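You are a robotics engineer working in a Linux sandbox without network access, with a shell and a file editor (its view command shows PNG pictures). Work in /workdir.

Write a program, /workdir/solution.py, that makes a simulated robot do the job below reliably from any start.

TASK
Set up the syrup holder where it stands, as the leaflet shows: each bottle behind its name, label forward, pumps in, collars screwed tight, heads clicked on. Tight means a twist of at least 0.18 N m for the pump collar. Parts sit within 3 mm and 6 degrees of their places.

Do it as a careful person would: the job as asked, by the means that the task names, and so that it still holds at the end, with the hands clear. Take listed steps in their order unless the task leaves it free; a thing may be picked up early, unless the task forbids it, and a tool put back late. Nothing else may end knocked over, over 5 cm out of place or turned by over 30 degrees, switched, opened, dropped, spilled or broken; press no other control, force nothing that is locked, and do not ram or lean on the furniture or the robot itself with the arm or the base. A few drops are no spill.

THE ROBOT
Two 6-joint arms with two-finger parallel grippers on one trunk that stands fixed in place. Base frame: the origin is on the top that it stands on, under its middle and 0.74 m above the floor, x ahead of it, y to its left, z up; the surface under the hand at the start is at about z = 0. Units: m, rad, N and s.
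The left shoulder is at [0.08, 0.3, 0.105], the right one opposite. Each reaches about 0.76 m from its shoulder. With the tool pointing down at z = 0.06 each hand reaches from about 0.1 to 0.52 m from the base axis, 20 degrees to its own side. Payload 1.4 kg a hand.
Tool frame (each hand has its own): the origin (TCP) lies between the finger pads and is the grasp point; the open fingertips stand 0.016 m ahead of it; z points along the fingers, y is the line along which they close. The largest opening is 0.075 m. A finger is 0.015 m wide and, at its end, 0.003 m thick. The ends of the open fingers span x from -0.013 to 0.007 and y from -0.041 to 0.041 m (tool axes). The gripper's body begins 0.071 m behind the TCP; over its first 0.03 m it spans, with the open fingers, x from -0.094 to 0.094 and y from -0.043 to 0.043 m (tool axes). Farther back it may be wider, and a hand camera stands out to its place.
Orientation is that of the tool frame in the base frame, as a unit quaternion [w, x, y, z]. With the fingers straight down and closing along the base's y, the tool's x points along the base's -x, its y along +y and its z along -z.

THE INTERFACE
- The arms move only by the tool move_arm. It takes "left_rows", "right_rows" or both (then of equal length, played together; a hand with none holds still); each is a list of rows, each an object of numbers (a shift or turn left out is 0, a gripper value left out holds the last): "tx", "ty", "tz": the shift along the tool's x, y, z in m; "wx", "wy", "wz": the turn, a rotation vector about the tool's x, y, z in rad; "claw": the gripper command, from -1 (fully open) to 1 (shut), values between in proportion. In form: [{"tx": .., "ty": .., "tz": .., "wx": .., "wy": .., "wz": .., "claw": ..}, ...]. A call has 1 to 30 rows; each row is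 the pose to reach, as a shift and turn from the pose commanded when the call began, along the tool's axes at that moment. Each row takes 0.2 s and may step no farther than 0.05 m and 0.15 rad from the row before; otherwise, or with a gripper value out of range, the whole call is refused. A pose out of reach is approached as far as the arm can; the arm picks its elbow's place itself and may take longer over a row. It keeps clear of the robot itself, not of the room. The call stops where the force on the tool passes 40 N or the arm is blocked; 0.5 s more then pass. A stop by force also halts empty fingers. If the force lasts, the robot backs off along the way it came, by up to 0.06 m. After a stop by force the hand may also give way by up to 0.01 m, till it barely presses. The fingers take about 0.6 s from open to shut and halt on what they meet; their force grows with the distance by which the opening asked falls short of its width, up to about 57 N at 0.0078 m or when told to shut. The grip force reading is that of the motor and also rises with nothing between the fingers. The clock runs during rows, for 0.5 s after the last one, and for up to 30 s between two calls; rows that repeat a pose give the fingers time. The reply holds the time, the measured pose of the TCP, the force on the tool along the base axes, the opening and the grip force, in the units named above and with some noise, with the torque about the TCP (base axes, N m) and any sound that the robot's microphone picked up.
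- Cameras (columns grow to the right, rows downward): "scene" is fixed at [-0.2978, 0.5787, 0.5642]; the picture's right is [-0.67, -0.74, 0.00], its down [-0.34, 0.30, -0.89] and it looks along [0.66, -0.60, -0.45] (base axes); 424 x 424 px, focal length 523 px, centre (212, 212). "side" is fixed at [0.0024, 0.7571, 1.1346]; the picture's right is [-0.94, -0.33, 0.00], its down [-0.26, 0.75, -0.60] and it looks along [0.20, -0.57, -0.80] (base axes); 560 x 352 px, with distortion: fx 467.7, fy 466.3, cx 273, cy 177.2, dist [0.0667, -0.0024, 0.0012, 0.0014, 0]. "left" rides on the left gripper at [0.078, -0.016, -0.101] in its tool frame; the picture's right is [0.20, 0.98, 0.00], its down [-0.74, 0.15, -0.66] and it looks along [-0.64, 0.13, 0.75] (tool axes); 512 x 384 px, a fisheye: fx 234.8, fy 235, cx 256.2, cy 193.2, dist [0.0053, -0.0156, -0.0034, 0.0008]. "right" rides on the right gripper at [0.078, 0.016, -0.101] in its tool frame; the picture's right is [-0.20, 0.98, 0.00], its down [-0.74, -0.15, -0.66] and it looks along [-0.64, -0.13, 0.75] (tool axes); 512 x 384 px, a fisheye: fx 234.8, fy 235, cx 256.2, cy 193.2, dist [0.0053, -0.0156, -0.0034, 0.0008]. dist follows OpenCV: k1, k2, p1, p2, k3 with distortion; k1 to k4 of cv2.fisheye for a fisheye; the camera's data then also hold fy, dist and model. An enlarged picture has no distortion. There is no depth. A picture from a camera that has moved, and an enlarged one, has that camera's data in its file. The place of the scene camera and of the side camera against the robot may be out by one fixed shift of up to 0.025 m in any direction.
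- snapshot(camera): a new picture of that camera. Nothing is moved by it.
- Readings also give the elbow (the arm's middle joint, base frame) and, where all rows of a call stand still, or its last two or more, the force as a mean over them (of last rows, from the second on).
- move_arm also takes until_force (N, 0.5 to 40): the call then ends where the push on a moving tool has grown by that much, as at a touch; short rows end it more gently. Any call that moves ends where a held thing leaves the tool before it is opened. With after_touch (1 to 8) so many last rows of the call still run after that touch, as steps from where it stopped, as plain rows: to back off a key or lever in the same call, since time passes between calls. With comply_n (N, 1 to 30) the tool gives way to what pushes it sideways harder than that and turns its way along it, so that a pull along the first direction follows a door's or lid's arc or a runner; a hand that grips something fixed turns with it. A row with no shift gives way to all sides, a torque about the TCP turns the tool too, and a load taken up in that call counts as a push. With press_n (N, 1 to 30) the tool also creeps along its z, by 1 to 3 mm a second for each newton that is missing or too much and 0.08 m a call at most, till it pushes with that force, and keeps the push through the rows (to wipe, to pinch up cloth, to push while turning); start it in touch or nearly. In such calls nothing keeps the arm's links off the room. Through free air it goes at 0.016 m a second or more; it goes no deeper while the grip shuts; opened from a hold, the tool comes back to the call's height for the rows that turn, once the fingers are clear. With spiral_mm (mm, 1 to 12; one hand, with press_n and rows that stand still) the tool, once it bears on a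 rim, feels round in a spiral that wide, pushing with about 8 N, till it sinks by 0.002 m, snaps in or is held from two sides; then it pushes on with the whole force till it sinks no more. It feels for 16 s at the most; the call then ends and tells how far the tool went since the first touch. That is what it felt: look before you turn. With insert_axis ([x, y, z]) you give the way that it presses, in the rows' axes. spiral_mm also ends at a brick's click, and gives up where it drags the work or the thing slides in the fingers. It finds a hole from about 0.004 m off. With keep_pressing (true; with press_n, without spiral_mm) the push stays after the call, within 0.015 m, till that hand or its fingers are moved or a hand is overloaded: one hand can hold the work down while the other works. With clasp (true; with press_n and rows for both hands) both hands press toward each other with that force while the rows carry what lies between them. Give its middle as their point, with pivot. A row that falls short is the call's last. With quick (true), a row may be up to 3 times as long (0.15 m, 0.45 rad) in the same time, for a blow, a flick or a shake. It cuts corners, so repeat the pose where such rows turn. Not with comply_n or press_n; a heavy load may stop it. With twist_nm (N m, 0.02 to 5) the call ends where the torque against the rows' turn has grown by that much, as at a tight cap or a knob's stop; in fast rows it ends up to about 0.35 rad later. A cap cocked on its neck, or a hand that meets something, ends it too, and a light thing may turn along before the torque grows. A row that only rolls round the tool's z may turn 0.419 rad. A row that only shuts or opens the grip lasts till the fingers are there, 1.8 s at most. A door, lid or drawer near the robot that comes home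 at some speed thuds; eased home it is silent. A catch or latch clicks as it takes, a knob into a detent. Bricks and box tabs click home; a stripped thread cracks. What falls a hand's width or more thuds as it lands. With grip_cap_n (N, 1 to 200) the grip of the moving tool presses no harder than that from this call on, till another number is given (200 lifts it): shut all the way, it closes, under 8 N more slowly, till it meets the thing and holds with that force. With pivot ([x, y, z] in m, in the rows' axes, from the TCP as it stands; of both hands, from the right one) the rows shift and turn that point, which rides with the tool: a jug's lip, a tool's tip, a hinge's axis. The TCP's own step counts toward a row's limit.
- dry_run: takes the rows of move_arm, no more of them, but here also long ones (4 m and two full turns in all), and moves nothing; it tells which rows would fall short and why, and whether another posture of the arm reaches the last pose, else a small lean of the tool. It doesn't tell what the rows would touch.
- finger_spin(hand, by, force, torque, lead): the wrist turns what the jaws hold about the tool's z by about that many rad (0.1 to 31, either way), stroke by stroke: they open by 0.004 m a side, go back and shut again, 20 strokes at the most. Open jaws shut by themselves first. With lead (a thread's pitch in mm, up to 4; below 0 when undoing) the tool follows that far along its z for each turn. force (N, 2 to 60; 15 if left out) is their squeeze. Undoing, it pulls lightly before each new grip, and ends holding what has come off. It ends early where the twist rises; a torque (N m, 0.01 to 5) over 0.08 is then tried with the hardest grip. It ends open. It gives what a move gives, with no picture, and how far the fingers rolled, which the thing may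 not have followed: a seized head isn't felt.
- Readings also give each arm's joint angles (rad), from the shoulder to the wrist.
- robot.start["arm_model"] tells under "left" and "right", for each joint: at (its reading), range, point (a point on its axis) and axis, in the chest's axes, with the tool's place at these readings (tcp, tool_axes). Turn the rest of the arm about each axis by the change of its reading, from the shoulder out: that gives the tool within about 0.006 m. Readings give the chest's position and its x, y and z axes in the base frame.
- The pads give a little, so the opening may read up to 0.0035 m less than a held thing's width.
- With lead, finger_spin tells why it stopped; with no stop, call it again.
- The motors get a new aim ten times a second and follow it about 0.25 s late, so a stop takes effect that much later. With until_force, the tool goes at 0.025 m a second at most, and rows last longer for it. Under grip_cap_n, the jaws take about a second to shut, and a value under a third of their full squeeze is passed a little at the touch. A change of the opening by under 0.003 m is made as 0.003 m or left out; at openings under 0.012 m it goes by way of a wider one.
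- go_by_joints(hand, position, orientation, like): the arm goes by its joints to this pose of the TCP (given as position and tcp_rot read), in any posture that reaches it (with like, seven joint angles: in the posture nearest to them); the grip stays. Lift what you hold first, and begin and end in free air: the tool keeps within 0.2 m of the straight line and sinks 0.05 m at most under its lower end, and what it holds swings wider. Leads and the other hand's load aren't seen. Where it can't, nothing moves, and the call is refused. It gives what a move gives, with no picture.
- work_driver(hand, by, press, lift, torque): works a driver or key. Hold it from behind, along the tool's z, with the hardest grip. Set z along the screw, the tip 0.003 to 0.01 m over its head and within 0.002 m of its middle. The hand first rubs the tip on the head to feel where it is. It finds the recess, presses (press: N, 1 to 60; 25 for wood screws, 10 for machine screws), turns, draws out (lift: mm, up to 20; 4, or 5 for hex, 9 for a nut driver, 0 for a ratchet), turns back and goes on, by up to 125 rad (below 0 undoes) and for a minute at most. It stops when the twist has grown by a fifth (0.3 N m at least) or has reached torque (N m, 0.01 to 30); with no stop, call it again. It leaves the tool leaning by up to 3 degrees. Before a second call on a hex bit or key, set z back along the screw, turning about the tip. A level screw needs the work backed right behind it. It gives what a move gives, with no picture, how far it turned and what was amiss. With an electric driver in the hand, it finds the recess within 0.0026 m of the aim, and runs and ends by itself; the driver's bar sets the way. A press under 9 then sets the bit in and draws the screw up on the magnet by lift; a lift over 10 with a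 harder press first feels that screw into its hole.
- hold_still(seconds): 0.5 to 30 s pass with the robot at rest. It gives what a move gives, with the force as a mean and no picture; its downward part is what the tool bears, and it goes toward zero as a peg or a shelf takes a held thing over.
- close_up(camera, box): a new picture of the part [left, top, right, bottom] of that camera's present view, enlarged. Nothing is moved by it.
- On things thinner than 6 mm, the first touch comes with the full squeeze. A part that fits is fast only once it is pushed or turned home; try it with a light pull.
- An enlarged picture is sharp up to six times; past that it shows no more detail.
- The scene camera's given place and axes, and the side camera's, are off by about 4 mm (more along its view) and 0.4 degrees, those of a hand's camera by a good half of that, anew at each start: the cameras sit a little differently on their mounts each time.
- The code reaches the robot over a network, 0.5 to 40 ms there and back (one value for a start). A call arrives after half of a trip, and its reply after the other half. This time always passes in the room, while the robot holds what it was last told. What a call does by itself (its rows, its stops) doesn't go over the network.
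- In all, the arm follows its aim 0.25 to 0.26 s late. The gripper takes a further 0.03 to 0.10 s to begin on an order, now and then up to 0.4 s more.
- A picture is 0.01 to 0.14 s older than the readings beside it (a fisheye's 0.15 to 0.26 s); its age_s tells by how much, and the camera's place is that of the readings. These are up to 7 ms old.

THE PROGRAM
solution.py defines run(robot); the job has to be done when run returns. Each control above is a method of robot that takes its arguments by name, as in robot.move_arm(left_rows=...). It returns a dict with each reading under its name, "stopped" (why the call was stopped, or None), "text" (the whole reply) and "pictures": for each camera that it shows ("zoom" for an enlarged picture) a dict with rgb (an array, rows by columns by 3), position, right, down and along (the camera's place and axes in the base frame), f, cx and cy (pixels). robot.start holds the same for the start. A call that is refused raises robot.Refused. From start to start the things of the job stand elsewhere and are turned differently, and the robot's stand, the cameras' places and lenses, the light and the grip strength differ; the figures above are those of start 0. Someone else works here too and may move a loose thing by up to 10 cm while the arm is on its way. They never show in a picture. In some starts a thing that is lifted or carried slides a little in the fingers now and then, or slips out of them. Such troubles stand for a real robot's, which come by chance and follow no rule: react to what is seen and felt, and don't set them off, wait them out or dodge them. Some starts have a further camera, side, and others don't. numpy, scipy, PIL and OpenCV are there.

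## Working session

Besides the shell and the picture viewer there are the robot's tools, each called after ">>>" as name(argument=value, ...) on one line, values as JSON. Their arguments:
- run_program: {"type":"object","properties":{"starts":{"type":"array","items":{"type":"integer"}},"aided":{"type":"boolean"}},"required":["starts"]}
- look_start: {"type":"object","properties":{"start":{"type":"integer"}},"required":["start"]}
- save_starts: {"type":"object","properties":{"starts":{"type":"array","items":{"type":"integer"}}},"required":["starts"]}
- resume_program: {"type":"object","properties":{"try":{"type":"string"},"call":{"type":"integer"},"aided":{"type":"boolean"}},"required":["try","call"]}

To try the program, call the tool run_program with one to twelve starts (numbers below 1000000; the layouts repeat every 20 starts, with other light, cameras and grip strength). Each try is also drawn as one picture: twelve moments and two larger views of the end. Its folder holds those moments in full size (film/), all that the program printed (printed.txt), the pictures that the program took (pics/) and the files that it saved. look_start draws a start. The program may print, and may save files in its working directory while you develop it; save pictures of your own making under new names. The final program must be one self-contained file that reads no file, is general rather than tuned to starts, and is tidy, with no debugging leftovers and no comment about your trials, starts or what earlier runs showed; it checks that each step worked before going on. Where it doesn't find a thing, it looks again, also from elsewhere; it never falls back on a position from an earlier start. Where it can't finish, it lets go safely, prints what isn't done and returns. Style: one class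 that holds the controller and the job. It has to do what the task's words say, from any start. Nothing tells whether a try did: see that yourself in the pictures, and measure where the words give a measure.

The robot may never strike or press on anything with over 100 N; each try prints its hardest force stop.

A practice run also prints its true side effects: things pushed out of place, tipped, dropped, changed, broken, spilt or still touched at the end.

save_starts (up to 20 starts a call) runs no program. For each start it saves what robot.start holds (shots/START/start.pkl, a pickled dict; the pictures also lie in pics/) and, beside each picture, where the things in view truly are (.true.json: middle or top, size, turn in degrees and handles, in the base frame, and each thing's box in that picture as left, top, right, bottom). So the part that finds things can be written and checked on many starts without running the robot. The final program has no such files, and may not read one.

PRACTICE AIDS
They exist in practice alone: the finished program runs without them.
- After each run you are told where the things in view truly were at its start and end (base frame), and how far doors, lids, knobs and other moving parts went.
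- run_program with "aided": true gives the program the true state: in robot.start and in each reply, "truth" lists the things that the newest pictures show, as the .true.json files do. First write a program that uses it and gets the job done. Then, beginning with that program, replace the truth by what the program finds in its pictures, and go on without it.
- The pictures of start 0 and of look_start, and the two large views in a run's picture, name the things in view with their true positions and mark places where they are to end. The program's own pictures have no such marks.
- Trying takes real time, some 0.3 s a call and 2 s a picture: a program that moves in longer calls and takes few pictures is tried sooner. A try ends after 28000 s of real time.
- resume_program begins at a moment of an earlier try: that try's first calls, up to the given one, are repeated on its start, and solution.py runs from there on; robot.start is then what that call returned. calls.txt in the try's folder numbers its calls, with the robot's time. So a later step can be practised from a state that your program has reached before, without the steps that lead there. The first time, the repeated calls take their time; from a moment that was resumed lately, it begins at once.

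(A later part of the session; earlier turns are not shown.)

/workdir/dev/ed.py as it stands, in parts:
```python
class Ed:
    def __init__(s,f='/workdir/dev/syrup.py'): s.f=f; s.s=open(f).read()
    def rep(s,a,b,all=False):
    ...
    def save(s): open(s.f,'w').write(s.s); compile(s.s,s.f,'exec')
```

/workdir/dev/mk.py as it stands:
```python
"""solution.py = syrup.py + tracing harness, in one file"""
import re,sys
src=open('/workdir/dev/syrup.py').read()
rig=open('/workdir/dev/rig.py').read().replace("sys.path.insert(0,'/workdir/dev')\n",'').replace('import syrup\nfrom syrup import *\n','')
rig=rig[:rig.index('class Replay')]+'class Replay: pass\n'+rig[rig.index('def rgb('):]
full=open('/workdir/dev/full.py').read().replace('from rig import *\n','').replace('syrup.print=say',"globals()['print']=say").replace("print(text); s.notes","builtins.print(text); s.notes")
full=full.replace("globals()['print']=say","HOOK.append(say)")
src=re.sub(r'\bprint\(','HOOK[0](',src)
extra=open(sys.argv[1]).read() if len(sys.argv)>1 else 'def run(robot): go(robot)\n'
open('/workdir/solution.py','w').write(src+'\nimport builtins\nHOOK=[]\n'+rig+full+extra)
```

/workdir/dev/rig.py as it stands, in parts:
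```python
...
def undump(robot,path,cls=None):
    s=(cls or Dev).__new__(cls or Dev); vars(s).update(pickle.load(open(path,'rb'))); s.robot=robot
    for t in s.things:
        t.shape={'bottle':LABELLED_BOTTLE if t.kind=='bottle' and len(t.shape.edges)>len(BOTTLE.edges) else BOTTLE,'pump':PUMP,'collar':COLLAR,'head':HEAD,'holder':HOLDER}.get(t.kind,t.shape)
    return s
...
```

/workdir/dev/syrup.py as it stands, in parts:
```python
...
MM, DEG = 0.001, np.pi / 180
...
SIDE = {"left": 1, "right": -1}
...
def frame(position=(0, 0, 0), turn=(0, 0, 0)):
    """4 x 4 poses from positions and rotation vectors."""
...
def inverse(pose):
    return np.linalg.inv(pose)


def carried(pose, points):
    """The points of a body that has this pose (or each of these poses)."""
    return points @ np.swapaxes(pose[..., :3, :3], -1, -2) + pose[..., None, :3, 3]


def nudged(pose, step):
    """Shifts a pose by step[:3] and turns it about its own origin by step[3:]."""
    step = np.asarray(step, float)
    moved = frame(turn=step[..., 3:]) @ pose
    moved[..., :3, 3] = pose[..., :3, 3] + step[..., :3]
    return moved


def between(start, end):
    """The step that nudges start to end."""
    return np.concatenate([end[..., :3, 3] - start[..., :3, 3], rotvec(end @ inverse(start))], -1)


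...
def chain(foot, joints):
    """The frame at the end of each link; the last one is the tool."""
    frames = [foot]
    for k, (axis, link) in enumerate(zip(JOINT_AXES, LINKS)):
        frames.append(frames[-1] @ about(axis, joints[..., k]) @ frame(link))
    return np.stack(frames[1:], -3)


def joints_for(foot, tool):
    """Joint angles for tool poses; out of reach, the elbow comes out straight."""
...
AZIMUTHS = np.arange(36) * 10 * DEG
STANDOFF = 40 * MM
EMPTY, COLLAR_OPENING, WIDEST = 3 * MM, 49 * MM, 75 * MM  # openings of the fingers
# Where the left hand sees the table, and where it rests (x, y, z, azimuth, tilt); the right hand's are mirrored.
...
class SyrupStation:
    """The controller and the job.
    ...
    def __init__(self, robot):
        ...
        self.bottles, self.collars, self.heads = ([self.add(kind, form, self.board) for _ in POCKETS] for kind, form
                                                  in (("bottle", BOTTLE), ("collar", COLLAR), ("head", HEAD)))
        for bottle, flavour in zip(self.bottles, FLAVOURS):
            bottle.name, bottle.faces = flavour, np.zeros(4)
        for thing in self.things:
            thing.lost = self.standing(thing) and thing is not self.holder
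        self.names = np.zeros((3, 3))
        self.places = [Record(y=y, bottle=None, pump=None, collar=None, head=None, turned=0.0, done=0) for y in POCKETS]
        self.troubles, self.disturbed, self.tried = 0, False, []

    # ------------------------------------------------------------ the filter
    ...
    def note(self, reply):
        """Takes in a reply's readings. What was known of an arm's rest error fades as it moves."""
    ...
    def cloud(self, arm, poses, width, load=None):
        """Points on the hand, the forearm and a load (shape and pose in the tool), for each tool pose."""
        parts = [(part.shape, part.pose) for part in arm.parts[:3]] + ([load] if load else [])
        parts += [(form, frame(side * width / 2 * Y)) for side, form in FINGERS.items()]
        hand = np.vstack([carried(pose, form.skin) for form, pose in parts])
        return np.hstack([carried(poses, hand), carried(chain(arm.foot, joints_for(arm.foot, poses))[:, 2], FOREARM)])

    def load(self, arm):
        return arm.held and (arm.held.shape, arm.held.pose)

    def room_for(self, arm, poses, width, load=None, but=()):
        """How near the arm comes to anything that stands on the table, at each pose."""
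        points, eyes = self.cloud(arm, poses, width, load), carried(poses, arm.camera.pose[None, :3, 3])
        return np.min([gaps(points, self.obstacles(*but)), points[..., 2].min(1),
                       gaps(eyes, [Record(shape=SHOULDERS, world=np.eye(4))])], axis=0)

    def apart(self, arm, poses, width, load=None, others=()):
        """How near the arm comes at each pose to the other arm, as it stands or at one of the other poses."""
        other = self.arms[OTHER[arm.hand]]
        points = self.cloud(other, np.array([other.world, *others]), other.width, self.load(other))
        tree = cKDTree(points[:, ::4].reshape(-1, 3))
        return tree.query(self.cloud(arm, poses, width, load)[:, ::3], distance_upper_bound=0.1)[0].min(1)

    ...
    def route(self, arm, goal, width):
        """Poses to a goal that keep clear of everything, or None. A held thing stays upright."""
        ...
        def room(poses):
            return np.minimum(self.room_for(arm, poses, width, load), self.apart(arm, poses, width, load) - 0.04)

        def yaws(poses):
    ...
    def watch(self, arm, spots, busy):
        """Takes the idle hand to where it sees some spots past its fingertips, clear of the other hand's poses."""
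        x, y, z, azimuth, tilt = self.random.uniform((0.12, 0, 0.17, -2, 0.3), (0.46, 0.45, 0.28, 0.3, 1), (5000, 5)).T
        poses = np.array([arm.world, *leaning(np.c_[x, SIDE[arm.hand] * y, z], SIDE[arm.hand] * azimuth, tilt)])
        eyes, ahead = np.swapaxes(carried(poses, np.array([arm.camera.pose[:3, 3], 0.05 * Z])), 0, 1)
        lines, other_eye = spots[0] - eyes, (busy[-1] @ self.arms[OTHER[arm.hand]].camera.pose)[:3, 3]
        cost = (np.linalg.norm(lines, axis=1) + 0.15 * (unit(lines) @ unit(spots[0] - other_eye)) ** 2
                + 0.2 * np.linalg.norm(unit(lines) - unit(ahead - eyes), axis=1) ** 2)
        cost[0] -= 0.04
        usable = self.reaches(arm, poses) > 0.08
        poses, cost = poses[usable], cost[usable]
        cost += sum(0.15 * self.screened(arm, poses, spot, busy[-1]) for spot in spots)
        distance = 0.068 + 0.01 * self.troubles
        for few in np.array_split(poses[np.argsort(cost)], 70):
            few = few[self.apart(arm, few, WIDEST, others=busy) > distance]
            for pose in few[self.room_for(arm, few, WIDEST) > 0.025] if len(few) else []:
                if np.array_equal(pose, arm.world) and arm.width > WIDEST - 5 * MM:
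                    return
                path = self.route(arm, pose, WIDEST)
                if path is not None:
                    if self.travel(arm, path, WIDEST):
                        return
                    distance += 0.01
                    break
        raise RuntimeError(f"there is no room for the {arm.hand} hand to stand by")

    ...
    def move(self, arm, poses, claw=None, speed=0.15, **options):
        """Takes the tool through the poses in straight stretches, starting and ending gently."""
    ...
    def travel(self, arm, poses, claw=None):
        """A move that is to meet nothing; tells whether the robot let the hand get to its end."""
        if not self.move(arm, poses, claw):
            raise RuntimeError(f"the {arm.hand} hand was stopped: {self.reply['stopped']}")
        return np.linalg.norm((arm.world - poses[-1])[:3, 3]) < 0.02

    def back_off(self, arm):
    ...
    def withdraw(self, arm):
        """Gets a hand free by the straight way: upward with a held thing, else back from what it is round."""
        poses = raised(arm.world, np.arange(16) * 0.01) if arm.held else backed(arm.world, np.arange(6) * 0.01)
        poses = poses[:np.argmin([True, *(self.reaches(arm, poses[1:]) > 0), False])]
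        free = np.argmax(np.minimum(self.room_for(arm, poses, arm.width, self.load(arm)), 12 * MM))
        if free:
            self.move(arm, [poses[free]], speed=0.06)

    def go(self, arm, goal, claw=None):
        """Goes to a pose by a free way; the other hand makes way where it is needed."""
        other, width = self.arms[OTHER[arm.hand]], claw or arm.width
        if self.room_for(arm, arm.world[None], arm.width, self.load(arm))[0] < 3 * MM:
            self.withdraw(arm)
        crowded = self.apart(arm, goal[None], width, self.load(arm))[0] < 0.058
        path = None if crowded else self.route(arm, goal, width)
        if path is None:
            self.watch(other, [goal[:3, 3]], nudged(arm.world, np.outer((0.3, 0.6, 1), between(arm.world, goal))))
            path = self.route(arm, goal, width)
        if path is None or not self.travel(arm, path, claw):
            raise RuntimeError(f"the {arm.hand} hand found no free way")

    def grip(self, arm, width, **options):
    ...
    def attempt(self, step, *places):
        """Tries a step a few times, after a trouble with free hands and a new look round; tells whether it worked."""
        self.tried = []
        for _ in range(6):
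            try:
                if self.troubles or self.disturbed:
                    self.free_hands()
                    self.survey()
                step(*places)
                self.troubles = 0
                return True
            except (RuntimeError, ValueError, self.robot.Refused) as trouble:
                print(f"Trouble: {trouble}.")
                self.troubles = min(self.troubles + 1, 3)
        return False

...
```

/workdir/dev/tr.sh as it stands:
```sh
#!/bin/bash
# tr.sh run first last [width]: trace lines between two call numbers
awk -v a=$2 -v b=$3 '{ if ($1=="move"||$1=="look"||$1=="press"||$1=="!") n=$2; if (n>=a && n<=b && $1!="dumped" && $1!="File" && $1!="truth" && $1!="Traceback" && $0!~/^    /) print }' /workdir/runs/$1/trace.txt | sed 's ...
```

```bash
cd /workdir/dev; export OMP_NUM_THREADS=1 OPENBLAS_NUM_THREADS=1; cat > q22.py <<'EOF'
from rig import *
import glob,re
from scipy.spatial.distance import cdist
def segs(start,r,h):
    w,*xyz=r[h+'_tcp_rot']; T=frame(r[h+'_position'],Rotation.from_quat([*xyz,w]).as_rotvec())
    p=np.array(start['arm_model'][h]['point'])+start['chest position']; foot=frame((*p[0,:2],p[1,2]))
    j=joints_for(foot,T); fr=chain(foot,j)[:,:3,3]
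    cam=(T@frame((.078,-SIDE[h]*.016,-.101)))[:3,3]; pb=(T@frame((-.094,0,-.07)))[:3,3]; m=(T@frame((-.044,0,-.07)))[:3,3]
    L=lambda a,b: np.linspace(a,b,30)
    return j,T,dict(base=L(foot[:3,3]*(1,1,0),foot[:3,3]),upper=L(fr[0],fr[1]),fore=L(fr[1],fr[2]),w=L(fr[2],fr[3]),hand=L(fr[3],m),cam=cam[None],tcp=L(T[:3,3],(T@frame((0,0,-.07)))[:3,3]))
for run in sorted(glob.glob('/workdir/runs/03[0-9]_*')+glob.glob('/workdir/runs/029_*')):
    try: start,log=pickle.load(open(run+'/log.pkl','rb'))
    except Exception as e: continue
    last=None
    for n,(name,k,r) in enumerate(log,1):
        if "meet the other arm" in r['text']:
            jl,Tl,a=segs(start,r,'left'); jr,Tr,b=segs(start,r,'right')
            key=tuple(np.round(jl,1))
            if key==last: continue
            last=key
            d=sorted((round(cdist(a[i],b[k_]).min()*1000),i,k_) for i in a for k_ in b)[:4]
            print(run[-12:],n,re.search(r'(left|right) hand out of reach',r['text']).group(1),d,'L',(Tl[:3,3]/MM).round(),jl.round(2),'R',(Tr[:3,3]/MM).round(),jr.round(2))
EOF
python q22.py | cut -c1-330 | head -30
```

```text
029_start124 404 right [(155, 'hand', 'tcp'), (172, 'hand', 'hand'), (178, 'tcp', 'tcp'), (179, 'w', 'hand')] L [243.  -8. 206.] [-1.07  0.26  0.95  1.7  -0.29 -1.05] R [ 344. -133.  290.] [ 0.4   0.01  0.96  1.63 -0.45 -0.77]
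029_start125 140 right [(166, 'cam', 'cam'), (183, 'hand', 'hand'), (185, 'hand', 'w'), (185, 'w', 'hand')] L [240.  75. 179.] [-1.18 -0.22  1.66  1.31 -0.7  -0.99] R [ 227. -112.  184.] [ 1.2  -0.34  1.74  1.38  0.77  0.98]
029_start125 453 right [(157, 'hand', 'tcp'), (158, 'tcp', 'tcp'), (169, 'hand', 'hand'), (177, 'w', 'hand')] L [245.  71. 196.] [-1.01  0.02  1.28  1.66 -0.44 -1.09] R [281. -80. 242.] [ 0.72 -0.32  1.54  1.14 -0.13 -0.03]
029_start125 908 right [(130, 'hand', 'tcp'), (142, 'w', 'tcp'), (160, 'cam', 'upper'), (162, 'w', 'hand')] L [ 319. -170.   66.] [-1.25  0.99  0.46  1.45 -0.83 -1.2 ] R [ 321. -284.  222.] [-0.2  -0.24  1.47  1.55 -0.63 -0.99]
029_start125 915 left [(131, 'hand', 'tcp'), (142, 'w', 'tcp'), (160, 'cam', 'upper'), (162, 'fore', 'hand')] L [ 319. -170.   64.] [-1.25  1.    0.45  1.45 -0.83 -1.2 ] R [ 321. -284.  222.] [-0.2  -0.24  1.47  1.55 -0.63 -0.99]
029_start125 917 left [(131, 'hand', 'tcp'), (142, 'w', 'tcp'), (161, 'cam', 'upper'), (162, 'w', 'hand')] L [ 319. -170.   64.] [-1.25  0.99  0.46  1.44 -0.83 -1.2 ] R [ 321. -284.  222.] [-0.2  -0.24  1.47  1.55 -0.63 -0.99]
029_start125 923 left [(131, 'hand', 'tcp'), (142, 'w', 'tcp'), (161, 'cam', 'upper'), (162, 'fore', 'hand')] L [ 319. -170.   64.] [-1.25  1.    0.45  1.45 -0.83 -1.2 ] R [ 321. -284.  222.] [-0.2  -0.24  1.47  1.55 -0.63 -0.99]
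029_start125 925 left [(124, 'hand', 'tcp'), (147, 'tcp', 'tcp'), (154, 'w', 'tcp'), (157, 'cam', 'upper')] L [ 311. -165.  108.] [-1.25  0.99  0.3   1.61 -0.82 -1.17] R [ 321. -284.  223.] [-0.2  -0.24  1.47  1.55 -0.63 -0.99]
029_start128 615 right [(151, 'hand', 'tcp'), (159, 'tcp', 'tcp'), (172, 'hand', 'hand'), (175, 'w', 'hand')] L [249.  81. 195.] [-0.96  0.02  1.27  1.69 -0.41 -1.14] R [305. -62. 263.] [ 0.62 -0.19  1.37  1.18 -0.39 -0.3 ]
032_start149 849 left [(143, 'hand', 'tcp'), (147, 'hand', 'cam'), (162, 'w', 'cam'), (163, 'w', 'tcp')] L [ 165. -113.  161.] [-1.34  0.5   0.81  1.5  -0.03  0.09] R [ 222. -256.  280.] [ 0.3  -0.67  1.48  1.6   0.1   0.22]
032_start165 148 right [(156, 'cam', 'cam'), (175, 'tcp', 'tcp'), (177, 'hand', 'hand'), (182, 'cam', 'tcp')] L [240.  72. 179.] [-1.18 -0.2   1.64  1.33 -0.71 -1.01] R [ 234. -102.  187.] [ 1.22 -0.41  1.81  1.23  0.8   0.92]
036_start229 695 left [(141, 'hand', 'tcp'), (142, 'w', 'tcp'), (159, 'fore', 'tcp'), (185, 'fore', 'hand')] L [ 231. -148.   58.] [-1.32  0.55  1.19  0.97 -0.5  -0.82] R [ 224. -241.  276.] [-0.1  -0.65  1.52  1.63 -0.62 -0.62]
036_start229 696 left [(141, 'hand', 'tcp'), (142, 'w', 'tcp'), (160, 'fore', 'tcp'), (185, 'fore', 'hand')] L [ 229. -150.   60.] [-1.32  0.55  1.2   0.96 -0.5  -0.81] R [ 224. -241.  276.] [-0.1  -0.65  1.52  1.63 -0.62 -0.62]
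036_start229 709 left [(134, 'hand', 'tcp'), (143, 'w', 'tcp'), (175, 'tcp', 'tcp'), (178, 'fore', 'tcp')] L [ 225. -141.   97.] [-1.33  0.48  1.16  1.06 -0.53 -0.82] R [ 224. -241.  276.] [-0.1  -0.65  1.52  1.63 -0.61 -0.62]
```

```bash
cd /workdir/dev; cat rig.py | head -150; cat full.py
```

```text
"""Dev harness: logs every call, keeps pictures for offline replay."""
import sys, pickle, time, copy, os, traceback
sys.path.insert(0,'/workdir/dev')
import numpy as np
np.set_printoptions(precision=4,suppress=True,linewidth=190)
import syrup
from syrup import *
class Tap:
    def __init__(s,robot):
        s._r=robot; s.start=robot.start; s.Refused=robot.Refused; s.log=[]; s.n=0; s.t0=time.time(); s.busy=0; s.truth=robot.start.get('truth')
    def __getattr__(s,name):
        if name.startswith('_'): raise AttributeError(name)
        def call(**k):
            t=time.time(); r=getattr(s._r,name)(**k); s.n+=1; s.busy+=time.time()-t
            s.log.append((name,k,{a:({c:{x:y for x,y in p.items() if x!='rgb'} for c,p in b.items()} if a=='pictures' else b) for a,b in r.items()}))
            if 'truth' in r: s.truth=r['truth']
            extra=[l for l in r['text'].split('\n') if l.strip() and not l.startswith(('t:','left_','right_','chest','left joints','right joints','truth','taken','head pan')) and 'times; it' not in l and 'stops so far' not in l]
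            if extra or r['stopped']: print('   !',s.n,name,r['stopped'],extra)
            return r
        return call
    def save(s):
        pickle.dump(({a:b for a,b in s.start.items()},s.log),open('log.pkl','wb')); print('calls',s.n,'real time %.0f, in calls %.0f'%(time.time()-s.t0,s.busy))
class Replay:
    class Refused(Exception): pass
    def __init__(s,run):
        import glob, cv2
        s.start,s.log=pickle.load(open(run+'/log.pkl','rb')); s.n=0; s.truth=s.start.get('truth')
        s.files=sorted((f for f in glob.glob(run+'/pics/*.png') if not os.path.basename(f).startswith('000')),key=lambda f:int(os.path.basename(f).split('_')[0]))
        s.k=len(s.files)-sum(len(l[2]['pictures']) for l in s.log); s.files=s.files[s.k:]; s.k=0
    def __getattr__(s,name):
        if name.startswith('_'): raise AttributeError(name)
        def call(**k):
            nm,_,r=s.log[s.n]; s.n+=1
            assert nm==name,(s.n,nm,name)
            r=dict(r); r['pictures']={c:dict(p) for c,p in r['pictures'].items()}
            for p in r['pictures'].values():
                p['rgb']=cv2.imread(s.files[s.k])[:,:,::-1].copy(); s.k+=1
            if 'truth' in r: s.truth=r['truth']
            return r
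        return call
def rgb(view,gain=1.3): return np.clip(255*((np.exp(view.image)-20).clip(0)/255*gain)**0.75,0,255).astype(np.uint8)
def shown(view,sc=1.5):
    im=cv2.resize(rgb(view),None,fx=sc,fy=sc,interpolation=cv2.INTER_CUBIC)
    for f,mm in getattr(view,'fits',[]):
        for u,m in zip(f,mm):
            cv2.circle(im,tuple(np.int32(((u+.5)*sc-.5)*8)),7,(0,255,0) if m else (255,0,0),-1,cv2.LINE_AA,3)
    return im
def tile(ims,cols,out='/workdir/pics/m.png'):
    h=max(i.shape[0] for i in ims);w=max(i.shape[1] for i in ims);rows=-(-len(ims)//cols)
    W=np.zeros((rows*h,cols*w,3),np.uint8)
    for i,im in enumerate(ims): W[i//cols*h:i//cols*h+im.shape[0],i%cols*w:i%cols*w+im.shape[1]]=im
    cv2.imwrite(out,W[:,:,::-1])
def fmt(T): return '(%.1f %.1f %.1f | %.1f %.1f %.1f)'%(*T[:3,3]/MM,np.degrees(np.arcsin(T[0,2])),np.degrees(np.arcsin(T[1,2])),np.degrees(np.arctan2(T[1,0],T[0,0])))
def true_things(truth_list):
    out=[]
    for t in truth_list:
        n=t['name']
        if 'centre' not in t or 'yaw' not in t: continue
        c=np.array(t['centre']); yaw=(t['yaw']+90)*DEG
        if 'bottle' in n: out.append((n.split()[0],frame(c-.065*Z,yaw*Z)))
        elif 'collar' in n: out.append(('collar',frame(c-.009*Z)))
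        elif 'pump head' in n: out.append(('head',frame(c-.011*Z,yaw*Z)@frame((.0155,0,0))))
        elif n=='syrup pump': out.append(('pump',frame(c+.04*Z)))
        elif 'holder' in n: out.append(('holder',frame(c-.017*Z,yaw*Z)))
        elif 'drying board' in n: out.append(('board',frame((c[0],c[1],.008),yaw*Z)))
    return out
def errors(s,truth,kinds=None):
    """estimate minus truth, relative to the holder"""
    T=true_things(truth); H=[p for n,p in T if n=='holder']
    if not H: return 'no holder in truth'
    out=[]
    for t in s.things:
        c=[p for n,p in T if n==t.name]
        if not c or t is s.holder or (kinds and t.kind not in kinds): continue
        w=H[0]@inverse(s.holder.world)@t.world; p=min(c,key=lambda p:np.linalg.norm(p[:3,3]-w[:3,3])); d=between(p,w)
        out.append('%s%s(%.0f %.0f%s)'%(t.name[:3],'LOST' if t.lost else '',d[0]/MM,d[1]/MM,'' if t.kind in('collar','pump') else ' %.0f°'%(d[5]/DEG)))
    return ' '.join(out)
class Dev(SyrupStation):
    loud=False; keep=False; focus=()
    def move(s,arm,*a,**k):
        r=s.robot
        if isinstance(r,Replay):
            while True:
                kw=r.log[r.n][1]; rep=r.move_arm()
                if 'play' in kw: arm.play=kw['play']
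                s.note(rep)
                if 'play' in kw: return not rep['stopped']
        w0=arm.world; ok=super().move(arm,*a,**k); r.log[-1][1]['play']=arm.play
        if s.loud:
            d=between(np.array(a[0][-1]),arm.world); m=between(w0,np.array(a[0][-1])); h=arm.hand
            print('  move',r.n,h[0],'by',(m[:3]/MM).round(1),'%.0f°'%(np.linalg.norm(m[3:])/DEG),'off',(d[:3]/MM).round(1),(d[3:]/DEG).round(1),'F',np.round(s.reply[h+'_contact_force']),'w %.1f'%(arm.width/MM))
        return ok
    def fit(s,view,*a,**k):
        view.found=None; g=super().fit(view,*a,**k)
        if view.found is not None: view.fits=getattr(view,'fits',[])+[(view.found.at,view.matched&g)]
        return g
    def look(s,arm,target=None,radius=.06):
        t=time.time(); v=super().look(arm,target,radius)
        if s.loud: print('  look',s.robot.n,arm.hand[0],'W' if target is None else 'Z','ok' if v.good else 'BAD',' '.join('%s %d:%.2f'%(x.name[:3],x.seen,x.match) for x in s.things if x.seen>=15 and (x in s.focus or x.match<.45)),*['held'+fmt(a.held.world) for a in s.arms.values() if a.held])
        if s.keep:
            import cv2; cv2.imwrite('v%03d.jpg'%s.robot.n,shown(v,1.3)[:,:,::-1])
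        return v
def picfile(run,n):
    """picture taken by call n (1-based) of a logged run"""
    r=Replay(run); return r.files[sum(len(l[2]['pictures']) for l in r.log[:n-1])]

def dump(s,name):
    d={k:v for k,v in vars(s).items() if k!='robot'}; d['base']=getattr(s,'base',42)+s.robot.n; pickle.dump(d,open(name,'wb')); print('dumped',name,'at call',d['base'])
def undump(robot,path,cls=None):
    s=(cls or Dev).__new__(cls or Dev); vars(s).update(pickle.load(open(path,'rb'))); s.robot=robot
    for t in s.things:
        t.shape={'bottle':LABELLED_BOTTLE if t.kind=='bottle' and len(t.shape.edges)>len(BOTTLE.edges) else BOTTLE,'pump':PUMP,'collar':COLLAR,'head':HEAD,'holder':HOLDER}.get(t.kind,t.shape)
    return s
def tru(s,*names):
    return '; '.join('%s %s yaw %s tilt %s'%(t['name'][:12],t['centre'],t['yaw'],t['tilt']) for t in s.robot.truth if any(n in t['name'] for n in names))
from rig import *
import contextlib
def brief(truth): return '; '.join('%s %d %d %d y%d t%d'%(t['name'].replace('syrup ','').replace('pump ','').replace(' bottle','')[:4],*np.round(np.array(t['centre'])/MM),t['yaw'],t['tilt']) for t in truth or [] if 'tilt' in t and any(k in t['name'] for k in('bottle','pump','holder','board')))
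class Full(Dev):
    loud=True; base=0; notes=()
    def attempt(s,step,*place):
        print('#### %s y=%d call %d t=%.0f'%(step.__name__,place[0].y/MM if place else 0,s.robot.n,s.reply['t']),flush=True)
        dump(s,'s%03d.pkl'%s.robot.n)
        out=super().attempt(step,*place)
        if s.robot.truth: print('  truth',brief(s.robot.truth)); print('  err',errors(s,s.robot.truth))
        if step.__name__=='tighten': print('  tight',out,round(place[0].turned/DEG),fmt(place[0].collar.pose))
        if not out: s.notes+=('GAVE UP %s'%step.__name__,)
        return out
    def free_hands(s):
        print('  RECOVER call',s.robot.n); dump(s,'r%03d.pkl'%s.robot.n)
        if s.robot.truth: print('  truth',brief(s.robot.truth))
        if not s.troubles: s.notes+=('%d:disturbed'%s.robot.n,)
        super().free_hands()
    def look(s,*a,**k):
        d=s.disturbed; v=super().look(*a,**k)
        if s.disturbed and not d: print('  DISTURBED',s.robot.n)
        return v
    def take(s,plan):
        thing=plan.thing; s.focus=[thing]; t=plan.goal@plan.grasp; u=thing.world@plan.grasp
        print('  take',thing.name,fmt(thing.world),plan.arm.hand,*['%d/%d'%(np.degrees(np.arctan2(t[1,2],t[0,2])),round(np.degrees(np.arccos(-t[2,2])))) for t in (u,t)],'to',fmt(plan.goal))
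        super().take(plan)
    def lose(s,thing):
        print('  lose',thing.name,s.robot.n); super().lose(thing)
    def turn_spout(s,place,angle):
        s.notes+=('%d:spout %.1f'%(s.robot.n,angle/DEG),); print(s.notes[-1]); super().turn_spout(place,angle)
    def aim_spouts(s):
        s.focus=s.heads; super().aim_spouts(); print('  spouts',*['%.1f'%(rotvec(inverse(s.holder.world)@p.head.world)[2]/DEG) for p in s.places if p.head])
    def press(s,arm,force):
        super().press(arm,force); print('  press',s.robot.n,force,np.round(s.reply[arm.hand+'_contact_force']))
    def sight(s,*a,**k):
        o=super().sight(*a,**k); print('  off',(o/MM).round(1)); return o
    def screw(s,arm,collar,angle,*a):
        o=super().screw(arm,collar,angle,*a); print('  screw %d torque %.2f'%(angle/DEG,s.reply[arm.hand+'_torque'][2])); return o
def go(robot,prep=None):
    r=Tap(robot); verdict='end'; s=None
    def say(text):
        print(text); s.notes+=('%d:%s'%(r.n,text.replace('Trouble: ','')[:70]),)
        if text.startswith('Trouble'): traceback.print_exc(limit=-5,file=sys.stdout)
    syrup.print=say
    with open('trace.txt','w') as f, contextlib.redirect_stdout(f):
        s=Full(r) if prep is None else prep(r)
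        try: s.work()
        except Exception as x: traceback.print_exc(file=f); verdict='CRASH %r'%x
        dump(s,'end.pkl'); r.save()
    print(verdict,'calls',r.n,'min %.0f'%((time.time()-r.t0)/60),*s.notes[:12])
```

```bash
cd /workdir/dev; export OMP_NUM_THREADS=1 OPENBLAS_NUM_THREADS=1; cat > q23.py <<'EOF'
from rig import *
import glob,re
import syrup
for run in sorted(glob.glob('/workdir/runs/03[2-9]_*')+glob.glob('/workdir/runs/029_*')):
    try: start,log=pickle.load(open(run+'/log.pkl','rb'))
    except Exception as e: continue
    if not any("meet the other arm" in l[2]['text'] for l in log): continue
    class R: pass
    r=R(); r.start=start
    s=SyrupStation(r); last=None
    for n,(name,k,rep) in enumerate(log,1):
        if "meet the other arm" in rep['text']:
            s.note(rep); a,b=s.arms.values()
            key=tuple(np.round(a.joints,1))
            if key==last: continue
            last=key
            pa,pb=s.cloud(a,a.world[None],a.width)[0],s.cloud(b,b.world[None],b.width)[0]
            d,i=cKDTree(pb).query(pa); k=d.argmin()
            print(run[-12:],n,'apart %.0f'%(d[k]/MM),'L local',(carried(inverse(a.world),pa[k][None])[0]/MM).round(),'R local',(carried(inverse(b.world),pb[i[k]][None])[0]/MM).round(),round(a.width/MM),round(b.width/MM),s.apart(a,a.world[None],a.width),s.apart(b,b.world[None],b.width))
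EOF
python q23.py | cut -c1-250 | head -30
```

```text
029_start124 404 apart 36 L local [-94. -55. -88.] R local [-63.  51. -26.] 49 75 [0.0386] [0.0386]
029_start125 140 apart 68 L local [-81. -55. -88.] R local [-94.  55. -72.] 43 31 [0.0681] [0.0687]
029_start125 453 apart 46 L local [-68. -55. -88.] R local [-74.  54. -31.] 49 75 [0.0482] [0.0518]
029_start125 908 apart 34 L local [-94. -55. -88.] R local [-5. 37. 16.] 44 75 [0.035] [0.0346]
029_start125 915 apart 35 L local [-94. -55. -88.] R local [-5. 37. 16.] 44 75 [0.036] [0.0357]
029_start125 917 apart 36 L local [-94. -55. -88.] R local [-5. 37. 16.] 44 75 [0.0366] [0.0363]
029_start125 923 apart 36 L local [-94. -55. -88.] R local [-5. 37. 16.] 44 75 [0.0365] [0.0363]
029_start125 925 apart 22 L local [-81. -55. -88.] R local [-14.  42.   5.] 75 75 [0.0246] [0.024]
029_start128 615 apart 58 L local [-30. -55. -56.] R local [-5. 40. 16.] 49 75 [0.0599] [0.0595]
032_start149 849 apart 43 L local [-94.  47. -62.] R local [ 7. 40. 16.] 44 75 [0.0456] [0.0439]
032_start165 148 apart 64 L local [-94. -55. -83.] R local [-94.  55. -56.] 43 32 [0.065] [0.0641]
036_start229 695 apart 65 L local [-108.  -16. -242.] R local [-43.  57. -37.] 27 75 [0.0687] [0.068]
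036_start229 696 apart 65 L local [-108.  -16. -242.] R local [-44.  57. -37.] 27 75 [0.0688] [0.0674]
036_start229 709 apart 41 L local [-94. -55. -88.] R local [ 7. 37. 16.] 75 75 [0.0453] [0.0419]
```

```bash
cd /workdir/dev; cat ed.py; cat > e37.py <<'EOF'
s=open('syrup.py').read()
def rep(a,b):
    global s
    assert s.count(a)==1,(s.count(a),a)
    s=s.replace(a,b)
rep('''        self.troubles, self.disturbed, self.tried = 0, False, []
''','''        self.troubles, self.disturbed, self.tried, self.berth = 0, False, [], BERTH
''')
rep('''STANDOFF = 40 * MM
''','''STANDOFF = 40 * MM  # from which the fingers go straight toward a thing
BERTH = 40 * MM  # the least room between the two arms
''')
rep('''            return np.minimum(self.room_for(arm, poses, width, load), self.apart(arm, poses, width, load) - 0.04)
''','''            return np.minimum(self.room_for(arm, poses, width, load), self.apart(arm, poses, width, load) - self.berth)
''')
rep('''        distance = 0.068 + 0.01 * self.troubles
        for few in np.array_split(poses[np.argsort(cost)], 70):
            few = few[self.apart(arm, few, WIDEST, others=busy) > distance]
''','''        for few in np.array_split(poses[np.argsort(cost)], 70):
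            few = few[self.apart(arm, few, WIDEST, others=busy) > self.berth + 0.028 + 0.01 * self.troubles]
''')
rep('''                    if self.travel(arm, path, WIDEST):
                        return
                    distance += 0.01
                    break
''','''                    if self.travel(arm, path, WIDEST):
                        return
                    break
''')
rep('''        """A move that is to meet nothing; tells whether the robot let the hand get to its end."""
        if not self.move(arm, poses, claw):
            raise RuntimeError(f"the {arm.hand} hand was stopped: {self.reply['stopped']}")
        return np.linalg.norm((arm.world - poses[-1])[:3, 3]) < 0.02
''','''        """A move that is to meet nothing. If the robot holds the hand back, the arms get a wider berth."""
        if not self.move(arm, poses, claw):
            raise RuntimeError(f"the {arm.hand} hand was stopped: {self.reply['stopped']}")
        arrived = np.linalg.norm((arm.world - poses[-1])[:3, 3]) < 0.02
        if not arrived:
            self.berth = min(self.berth + 0.015, 2 * BERTH)
        return arrived
''')
rep('''        crowded = self.apart(arm, goal[None], width, self.load(arm))[0] < 0.058
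        path = None if crowded else self.route(arm, goal, width)
        if path is None:
            self.watch(other, [goal[:3, 3]], nudged(arm.world, np.outer((0.3, 0.6, 1), between(arm.world, goal))))
            path = self.route(arm, goal, width)
        if path is None or not self.travel(arm, path, claw):
            raise RuntimeError(f"the {arm.hand} hand found no free way")
''','''        for tries in range(3):
            crowded = tries or self.apart(arm, goal[None], width, self.load(arm))[0] < self.berth + 0.018
            path = None if crowded else self.route(arm, goal, width)
            if path is None:
                self.watch(other, [goal[:3, 3]], nudged(arm.world, np.outer((0.3, 0.6, 1), between(arm.world, goal))))
                path = self.route(arm, goal, width)
            if path is None:
                break
            if self.travel(arm, path, claw):
                return
        raise RuntimeError(f"the {arm.hand} hand found no free way")
''')
rep('''        self.tried = []
        for _ in range(6):
''','''        self.tried, self.berth = [], BERTH
        for _ in range(6):
''')
open('syrup.py','w').write(s)
EOF
python e37.py; awk 'length>120' syrup.py; ls ../runs/036_start229/s*.pkl; grep -n '####' ../runs/036_start229/trace.txt | sed -n 12,22p; cat t2.py
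```

```text
class Ed:
    def __init__(s,f='/workdir/dev/syrup.py'): s.f=f; s.s=open(f).read()
    def rep(s,a,b,all=False):
        assert s.s.count(a)>=1,('missing',a)
        assert all or s.s.count(a)==1,('many',a)
        s.s=s.s.replace(a,b)
    def span(s,a,b,new):
        i=s.s.index(a); j=s.s.index(b,i+1) if b else len(s.s); s.s=s.s[:i]+new+s.s[j:]
    def method(s,name,new):
        import re
        i=s.s.index('    def '+name+'('); m=re.compile(r'^(    def |    # ---|def )',re.M).search(s.s,i+5)
        j=m.start() if m else len(s.s); s.s=s.s[:i]+(new.strip('\n')+'\n\n' if new.strip() else '')+s.s[j:]
    def save(s): open(s.f,'w').write(s.s); compile(s.s,s.f,'exec')
../runs/036_start229/s000.pkl
../runs/036_start229/s054.pkl
../runs/036_start229/s143.pkl
../runs/036_start229/s179.pkl
../runs/036_start229/s206.pkl
../runs/036_start229/s242.pkl
../runs/036_start229/s279.pkl
../runs/036_start229/s317.pkl
../runs/036_start229/s350.pkl
../runs/036_start229/s408.pkl
../runs/036_start229/s438.pkl
../runs/036_start229/s495.pkl
../runs/036_start229/s558.pkl
../runs/036_start229/s607.pkl
../runs/036_start229/s713.pkl
../runs/036_start229/s719.pkl
../runs/036_start229/s725.pkl
../runs/036_start229/s731.pkl
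586:#### put_collar y=75 call 495 t=649
659:#### tighten y=75 call 558 t=733
716:#### put_head y=75 call 607 t=832
934:#### put_head y=0 call 713 t=1138
1046:#### put_head y=-75 call 719 t=1183
1158:#### aim_spouts y=0 call 725 t=1219
1274:#### finish y=0 call 731 t=1244
class Inject(Full):
    """Pretends that a loose thing was moved: its estimate is put somewhere else."""
    def fetch(s,things,seat):
        rng=s.__dict__.setdefault('dice',np.random.default_rng(int(abs(s.robot.start['left_position'][2]*1e4+s.robot.start['right_position'][0]*1e6))))
        when=s.__dict__.setdefault('when',int(rng.choice([0,2,7,9,10,11,-1,-1,-1,-1,-1,100,100])))
        s.count=getattr(s,'count',-1)+1
        if s.count==s.when or (s.when==100 and s.count==0):
            loose=[t for t in things if t.parent is s.board] if s.when<100 else [s.holder]
            t=loose[0]
            for k in range(2000):
                a,d=rng.uniform(0,6.3),rng.uniform(.03 if k<1000 else .01,.1)
                p=nudged(t.pose,(d*np.cos(a),d*np.sin(a),0,0,0,rng.uniform(-.3,.3)))
                pts=carried(p,t.shape.skin)
                if (abs(pts[:,:2])<(.143,.228)).all() and gaps(carried(s.board.world,pts)[None],s.obstacles(t,s.board))[0]>.012: 
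                    t.pose=p; s.update(); s.notes+=('%d:INJECT %s %.0f'%(s.robot.n,t.name,d/MM),); print(s.notes[-1]); break
        return super().fetch(things,seat)
def run(robot): go(robot,Inject)
```

```bash
cd /workdir/dev; cat > t3.py <<'EOF'
def run(robot):
    def prep(r):
        s=undump(r,'/workdir/runs/036_start229/r709.pkl',Full); s.note(robot.start); s.berth=BERTH
        def work():
            for place in s.places:
                if place.done==4 and s.attempt(s.put_head,place): place.done+=1
            s.attempt(s.aim_spouts); s.attempt(s.finish)
        s.work=work
        return s
    go(robot,prep)
EOF
sed -i "s/d={k:v for k,v in vars(s).items() if k!='robot'}/d={k:v for k,v in vars(s).items() if k not in ('robot','work')}/" rig.py; python mk.py t3.py
```

```text
(no output)
```

>>> resume_program(try="036_start229", call=709, aided=true)

```text
start 229: the program ran to its end; ended at 1543 s after 258 calls; force stops 0; side effects: none; picture: runs/037_start229/film.png
truly, at the start (base frame, m): vanilla syrup bottle middle [0.37, 0.152, 0.073], turned -90.0 degrees; syrup pump middle [0.375, -0.012, 0.094], turned -90.0 degrees; caramel syrup bottle middle [0.37, 0.064, 0.073], turned -90.0 degrees; syrup pump middle [0.375, -0.077, 0.094], turned -90.0 degrees; mint syrup bottle middle [0.381, 0.245, 0.073], turned 115.0 degrees; syrup pump middle [0.375, -0.142, 0.094], turned -90.0 degrees; pump collar middle [0.173, 0.235, 0.017], turned 90.0 degrees; pump head middle [0.162, -0.109, 0.019], turned 175.0 degrees; pump collar middle [0.241, 0.235, 0.017], turned 90.0 degrees; pump head middle [0.232, -0.136, 0.019], turned 0.0 degrees; pump collar middle [0.303, 0.235, 0.017], turned 90.0 degrees; pump head middle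 [0.315, -0.118, 0.019], turned 178.0 degrees; syrup leaflet middle [0.519, -0.426, 0.133], turned -91.0 degrees; syrup holder middle [0.215, 0.05, 0.025], turned -90.0 degrees; small drying board middle [0.285, 0.05, 0.067], turned -90.0 degrees; teal t-shirt middle [0.256, -0.687, 0.037], its own corners (two of the hem, then the upper outer ends) [[0.24, -0.705, 0.005], [0.249, -0.654, 0.006], [0.22, -0.599, 0.005], [0.306, -0.732, 0.005]], the middle of its top edge [0.253, -0.659, 0.068], 18% lying open
truly, at the end (base frame, m): vanilla syrup bottle middle [0.215, 0.125, 0.081], turned -91.0 degrees; syrup pump middle [0.215, 0.049, 0.106], turned -65.0 degrees; caramel syrup bottle middle [0.215, 0.05, 0.081], turned -93.0 degrees; syrup pump middle [0.215, -0.024, 0.106], turned -71.0 degrees; mint syrup bottle middle [0.215, -0.024, 0.081], turned -90.0 degrees; syrup pump middle [0.215, 0.125, 0.106], turned -20.0 degrees; pump collar middle [0.215, 0.125, 0.143], turned -9.0 degrees; pump head middle [0.199, -0.024, 0.186], turned -90.0 degrees; pump collar middle [0.215, -0.024, 0.143], turned 119.0 degrees; pump head middle [0.2, 0.126, 0.186], turned -91.0 degrees; pump collar middle [0.215, 0.05, 0.143], turned 87.0 degrees; pump head middle [0.2, 0.049, 0.186], turned -92.0 degrees; syrup leaflet middle [0.519, -0.426, 0.133], turned -91.0 degrees; syrup holder middle [0.215, 0.05, 0.025], turned -90.0 degrees; small drying board middle [0.285, 0.05, 0.067], turned -90.0 degrees; teal t-shirt middle [0.256, -0.687, 0.037], its own corners (two of the hem, then the upper outer ends) [[0.24, -0.705, 0.005], [0.249, -0.654, 0.006], [0.22, -0.599, 0.005], [0.306, -0.732, 0.005]], the middle of its top edge [0.253, -0.659, 0.068], 18% lying open
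end calls 258 min 12 695:the left hand found no free way. 709:the left hand found no free way. 91:the left hand found no free way.
```

```bash
cd /workdir/dev; ./tr.sh 037_start229 1 8 220; echo ...; ./tr.sh 037_start229 80 100 220
```

```text
 ! 1 move_arm None ['left hand out of reach, approached as far as the arm can: row 1 (row 1: the arm would meet the other arm; short by 0.014 m and 0.017 rad)']
 move 1 l by [106.3 381.5 161.7] 36° off [-105.7 -381.2 -161.7] [-0.8 -1.8 36.1] F [-0.0 -0.0 -1.] w 74.7
 move 2 r by [146.4 34.0 -1.0 ] 18° off [-0.6 -0.3 -1.8] [-0.0 -0.3 0.3] F [-1.0 0.0 0.] w 74.8
 move 3 l by [105.6 381.1 161.9] 36° off [3.7 0.1 3.1] [ 0.1 -0.2 -0.1] F [ 2.0 -1.0 2.] w 74.7
 look 4 l W ok car 36:0.36 hea 21:1.00
 look 5 l Z ok min 34:0.44 hea 21:1.00
 look 6 l Z ok hea 22:1.00
 move 7 l by [-110.2 -146.8 -8.7] 45° off [-1.5 -0.5 1.6] [-0.3 -0.2 0.1] F [ 3.0 -2.0 5.] w 74.7
 look 8 l W ok hea 40:1.00
...
 move 80 l by [ 64.5 -227.8 -151.1] 41° off [-0.7 -0.4 7.0 ] [-0.0 -0.4 0.1] F [1.0 0.0 0.] w 43.7
 move 81 r by [ 17.3 14.7 -72.6] 39° off [-0.8 1.7 1.6] [-0.1 -0.1 -0.1] F [-0.0 0.0 1.] w 74.8
 look 82 l W ok hea 63:0.97
 look 83 l Z ok hea 63:0.98
 move 84 l by [ 0.9 -0.8 -31.6] 0° off [ 0.7 -0.5 -1.5] [-0.0 -0.0 0.3] F [-1.0 -0.0 1.] w 43.7
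 look 85 l Z ok hea 64:0.98
 move 86 l by [ 0.8 0.3 -13.9] 0° off [-0.1 -0.8 -0.4] [-0.2 -0.1 -0.1] F [-1.0 0.0 2.] w 43.7
 look 87 l Z ok hea 63:0.94
 move 89 l by [ 0.0 0.0 18.] 0° off [ 0.0 0.2 -0.9] [ 0.4 0.2 -0.2] F [-2.0 2.0 -1.] w 26.7
 look 90 l Z ok hea 39:0.95 held(249.6 -92.2 27.4 | 3.4 -0.0 -160.3)
 move 91 r by [ 43.9 4.8 -16.2] 13° off [-2.0 1.5 -1.8] [ 0.2 -0.1 0.1] F [-2.0 -1.0 -2.] w 74.8
Trouble: the left hand found no free way.
RuntimeError: the left hand found no free way
 RECOVER call 91
 move 92 l by [ 0.0 0.0 60.] 0° off [ 0.3 1.5 -0.7] [-0.2 -0.1 -0.0 ] F [-1.0 1.0 -1.] w 26.7
 move 93 l by [-14.0 -24.1 -60.7] 152° off [-1.2 -2.7 0.1] [-0.1 0.3 0.1] F [ 1.0 -3.0 -0.] w 26.7
 look 94 l W ok hea 43:0.95 held(228.5 -119.7 26.4 | 0.6 -0.0 47.8)
 look 95 r W ok hea 40:1.00 held(229.2 -119.1 27.4 | 0.5 -0.2 47.7)
 look 96 l Z ok hea 41:1.00 held(229.0 -119.2 26.9 | 0.8 -0.1 47.7)
 move 97 l by [-0.0 2.0 -6.2] 1° off [-0.2 2.0 -3.8] [ 0.8 0.4 -0.4] F [ 2.0 -3.0 0.] w 26.7
 look 98 l Z ok hea 40:1.00 held(228.4 -115.0 16.8 | 0.4 -0.8 47.8)
 look 99 r Z ok hea 40:1.00 held(229.0 -114.5 17.8 | 0.7 -1.0 47.4)
 off [1.9 2.1 9.2]
 move 100 l by [ -0.1 -2.4 -11.2] 1° off [-0.1 0.4 3.6] [-0.3 -0.3 0.0 ] F [ 2.0 -4.0 0.] w 26.7
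```

```bash
cd /workdir/dev; cat > e38.py <<'EOF'
from ed import Ed
e=Ed()
e.rep('''        if self.room_for(arm, arm.world[None], arm.width, self.load(arm))[0] < 3 * MM:
            self.withdraw(arm)
        for tries in range(3):
''','''        for tries in range(3):
            if tries or self.room_for(arm, arm.world[None], arm.width, self.load(arm))[0] < 3 * MM:
                self.withdraw(arm)
''')
e.rep('''            if path is None:
                break
            if self.travel(arm, path, claw):
                return
''','''            if path is not None and self.travel(arm, path, claw):
                return
''')
e.save()
EOF
python e38.py; awk 'length>120' syrup.py; cp syrup.py vers/syrup_038.py; cp syrup.py ../solution.py; python -m pyflakes syrup.py 2>&1 | head
```

```text
python3.13: No module named pyflakes
```

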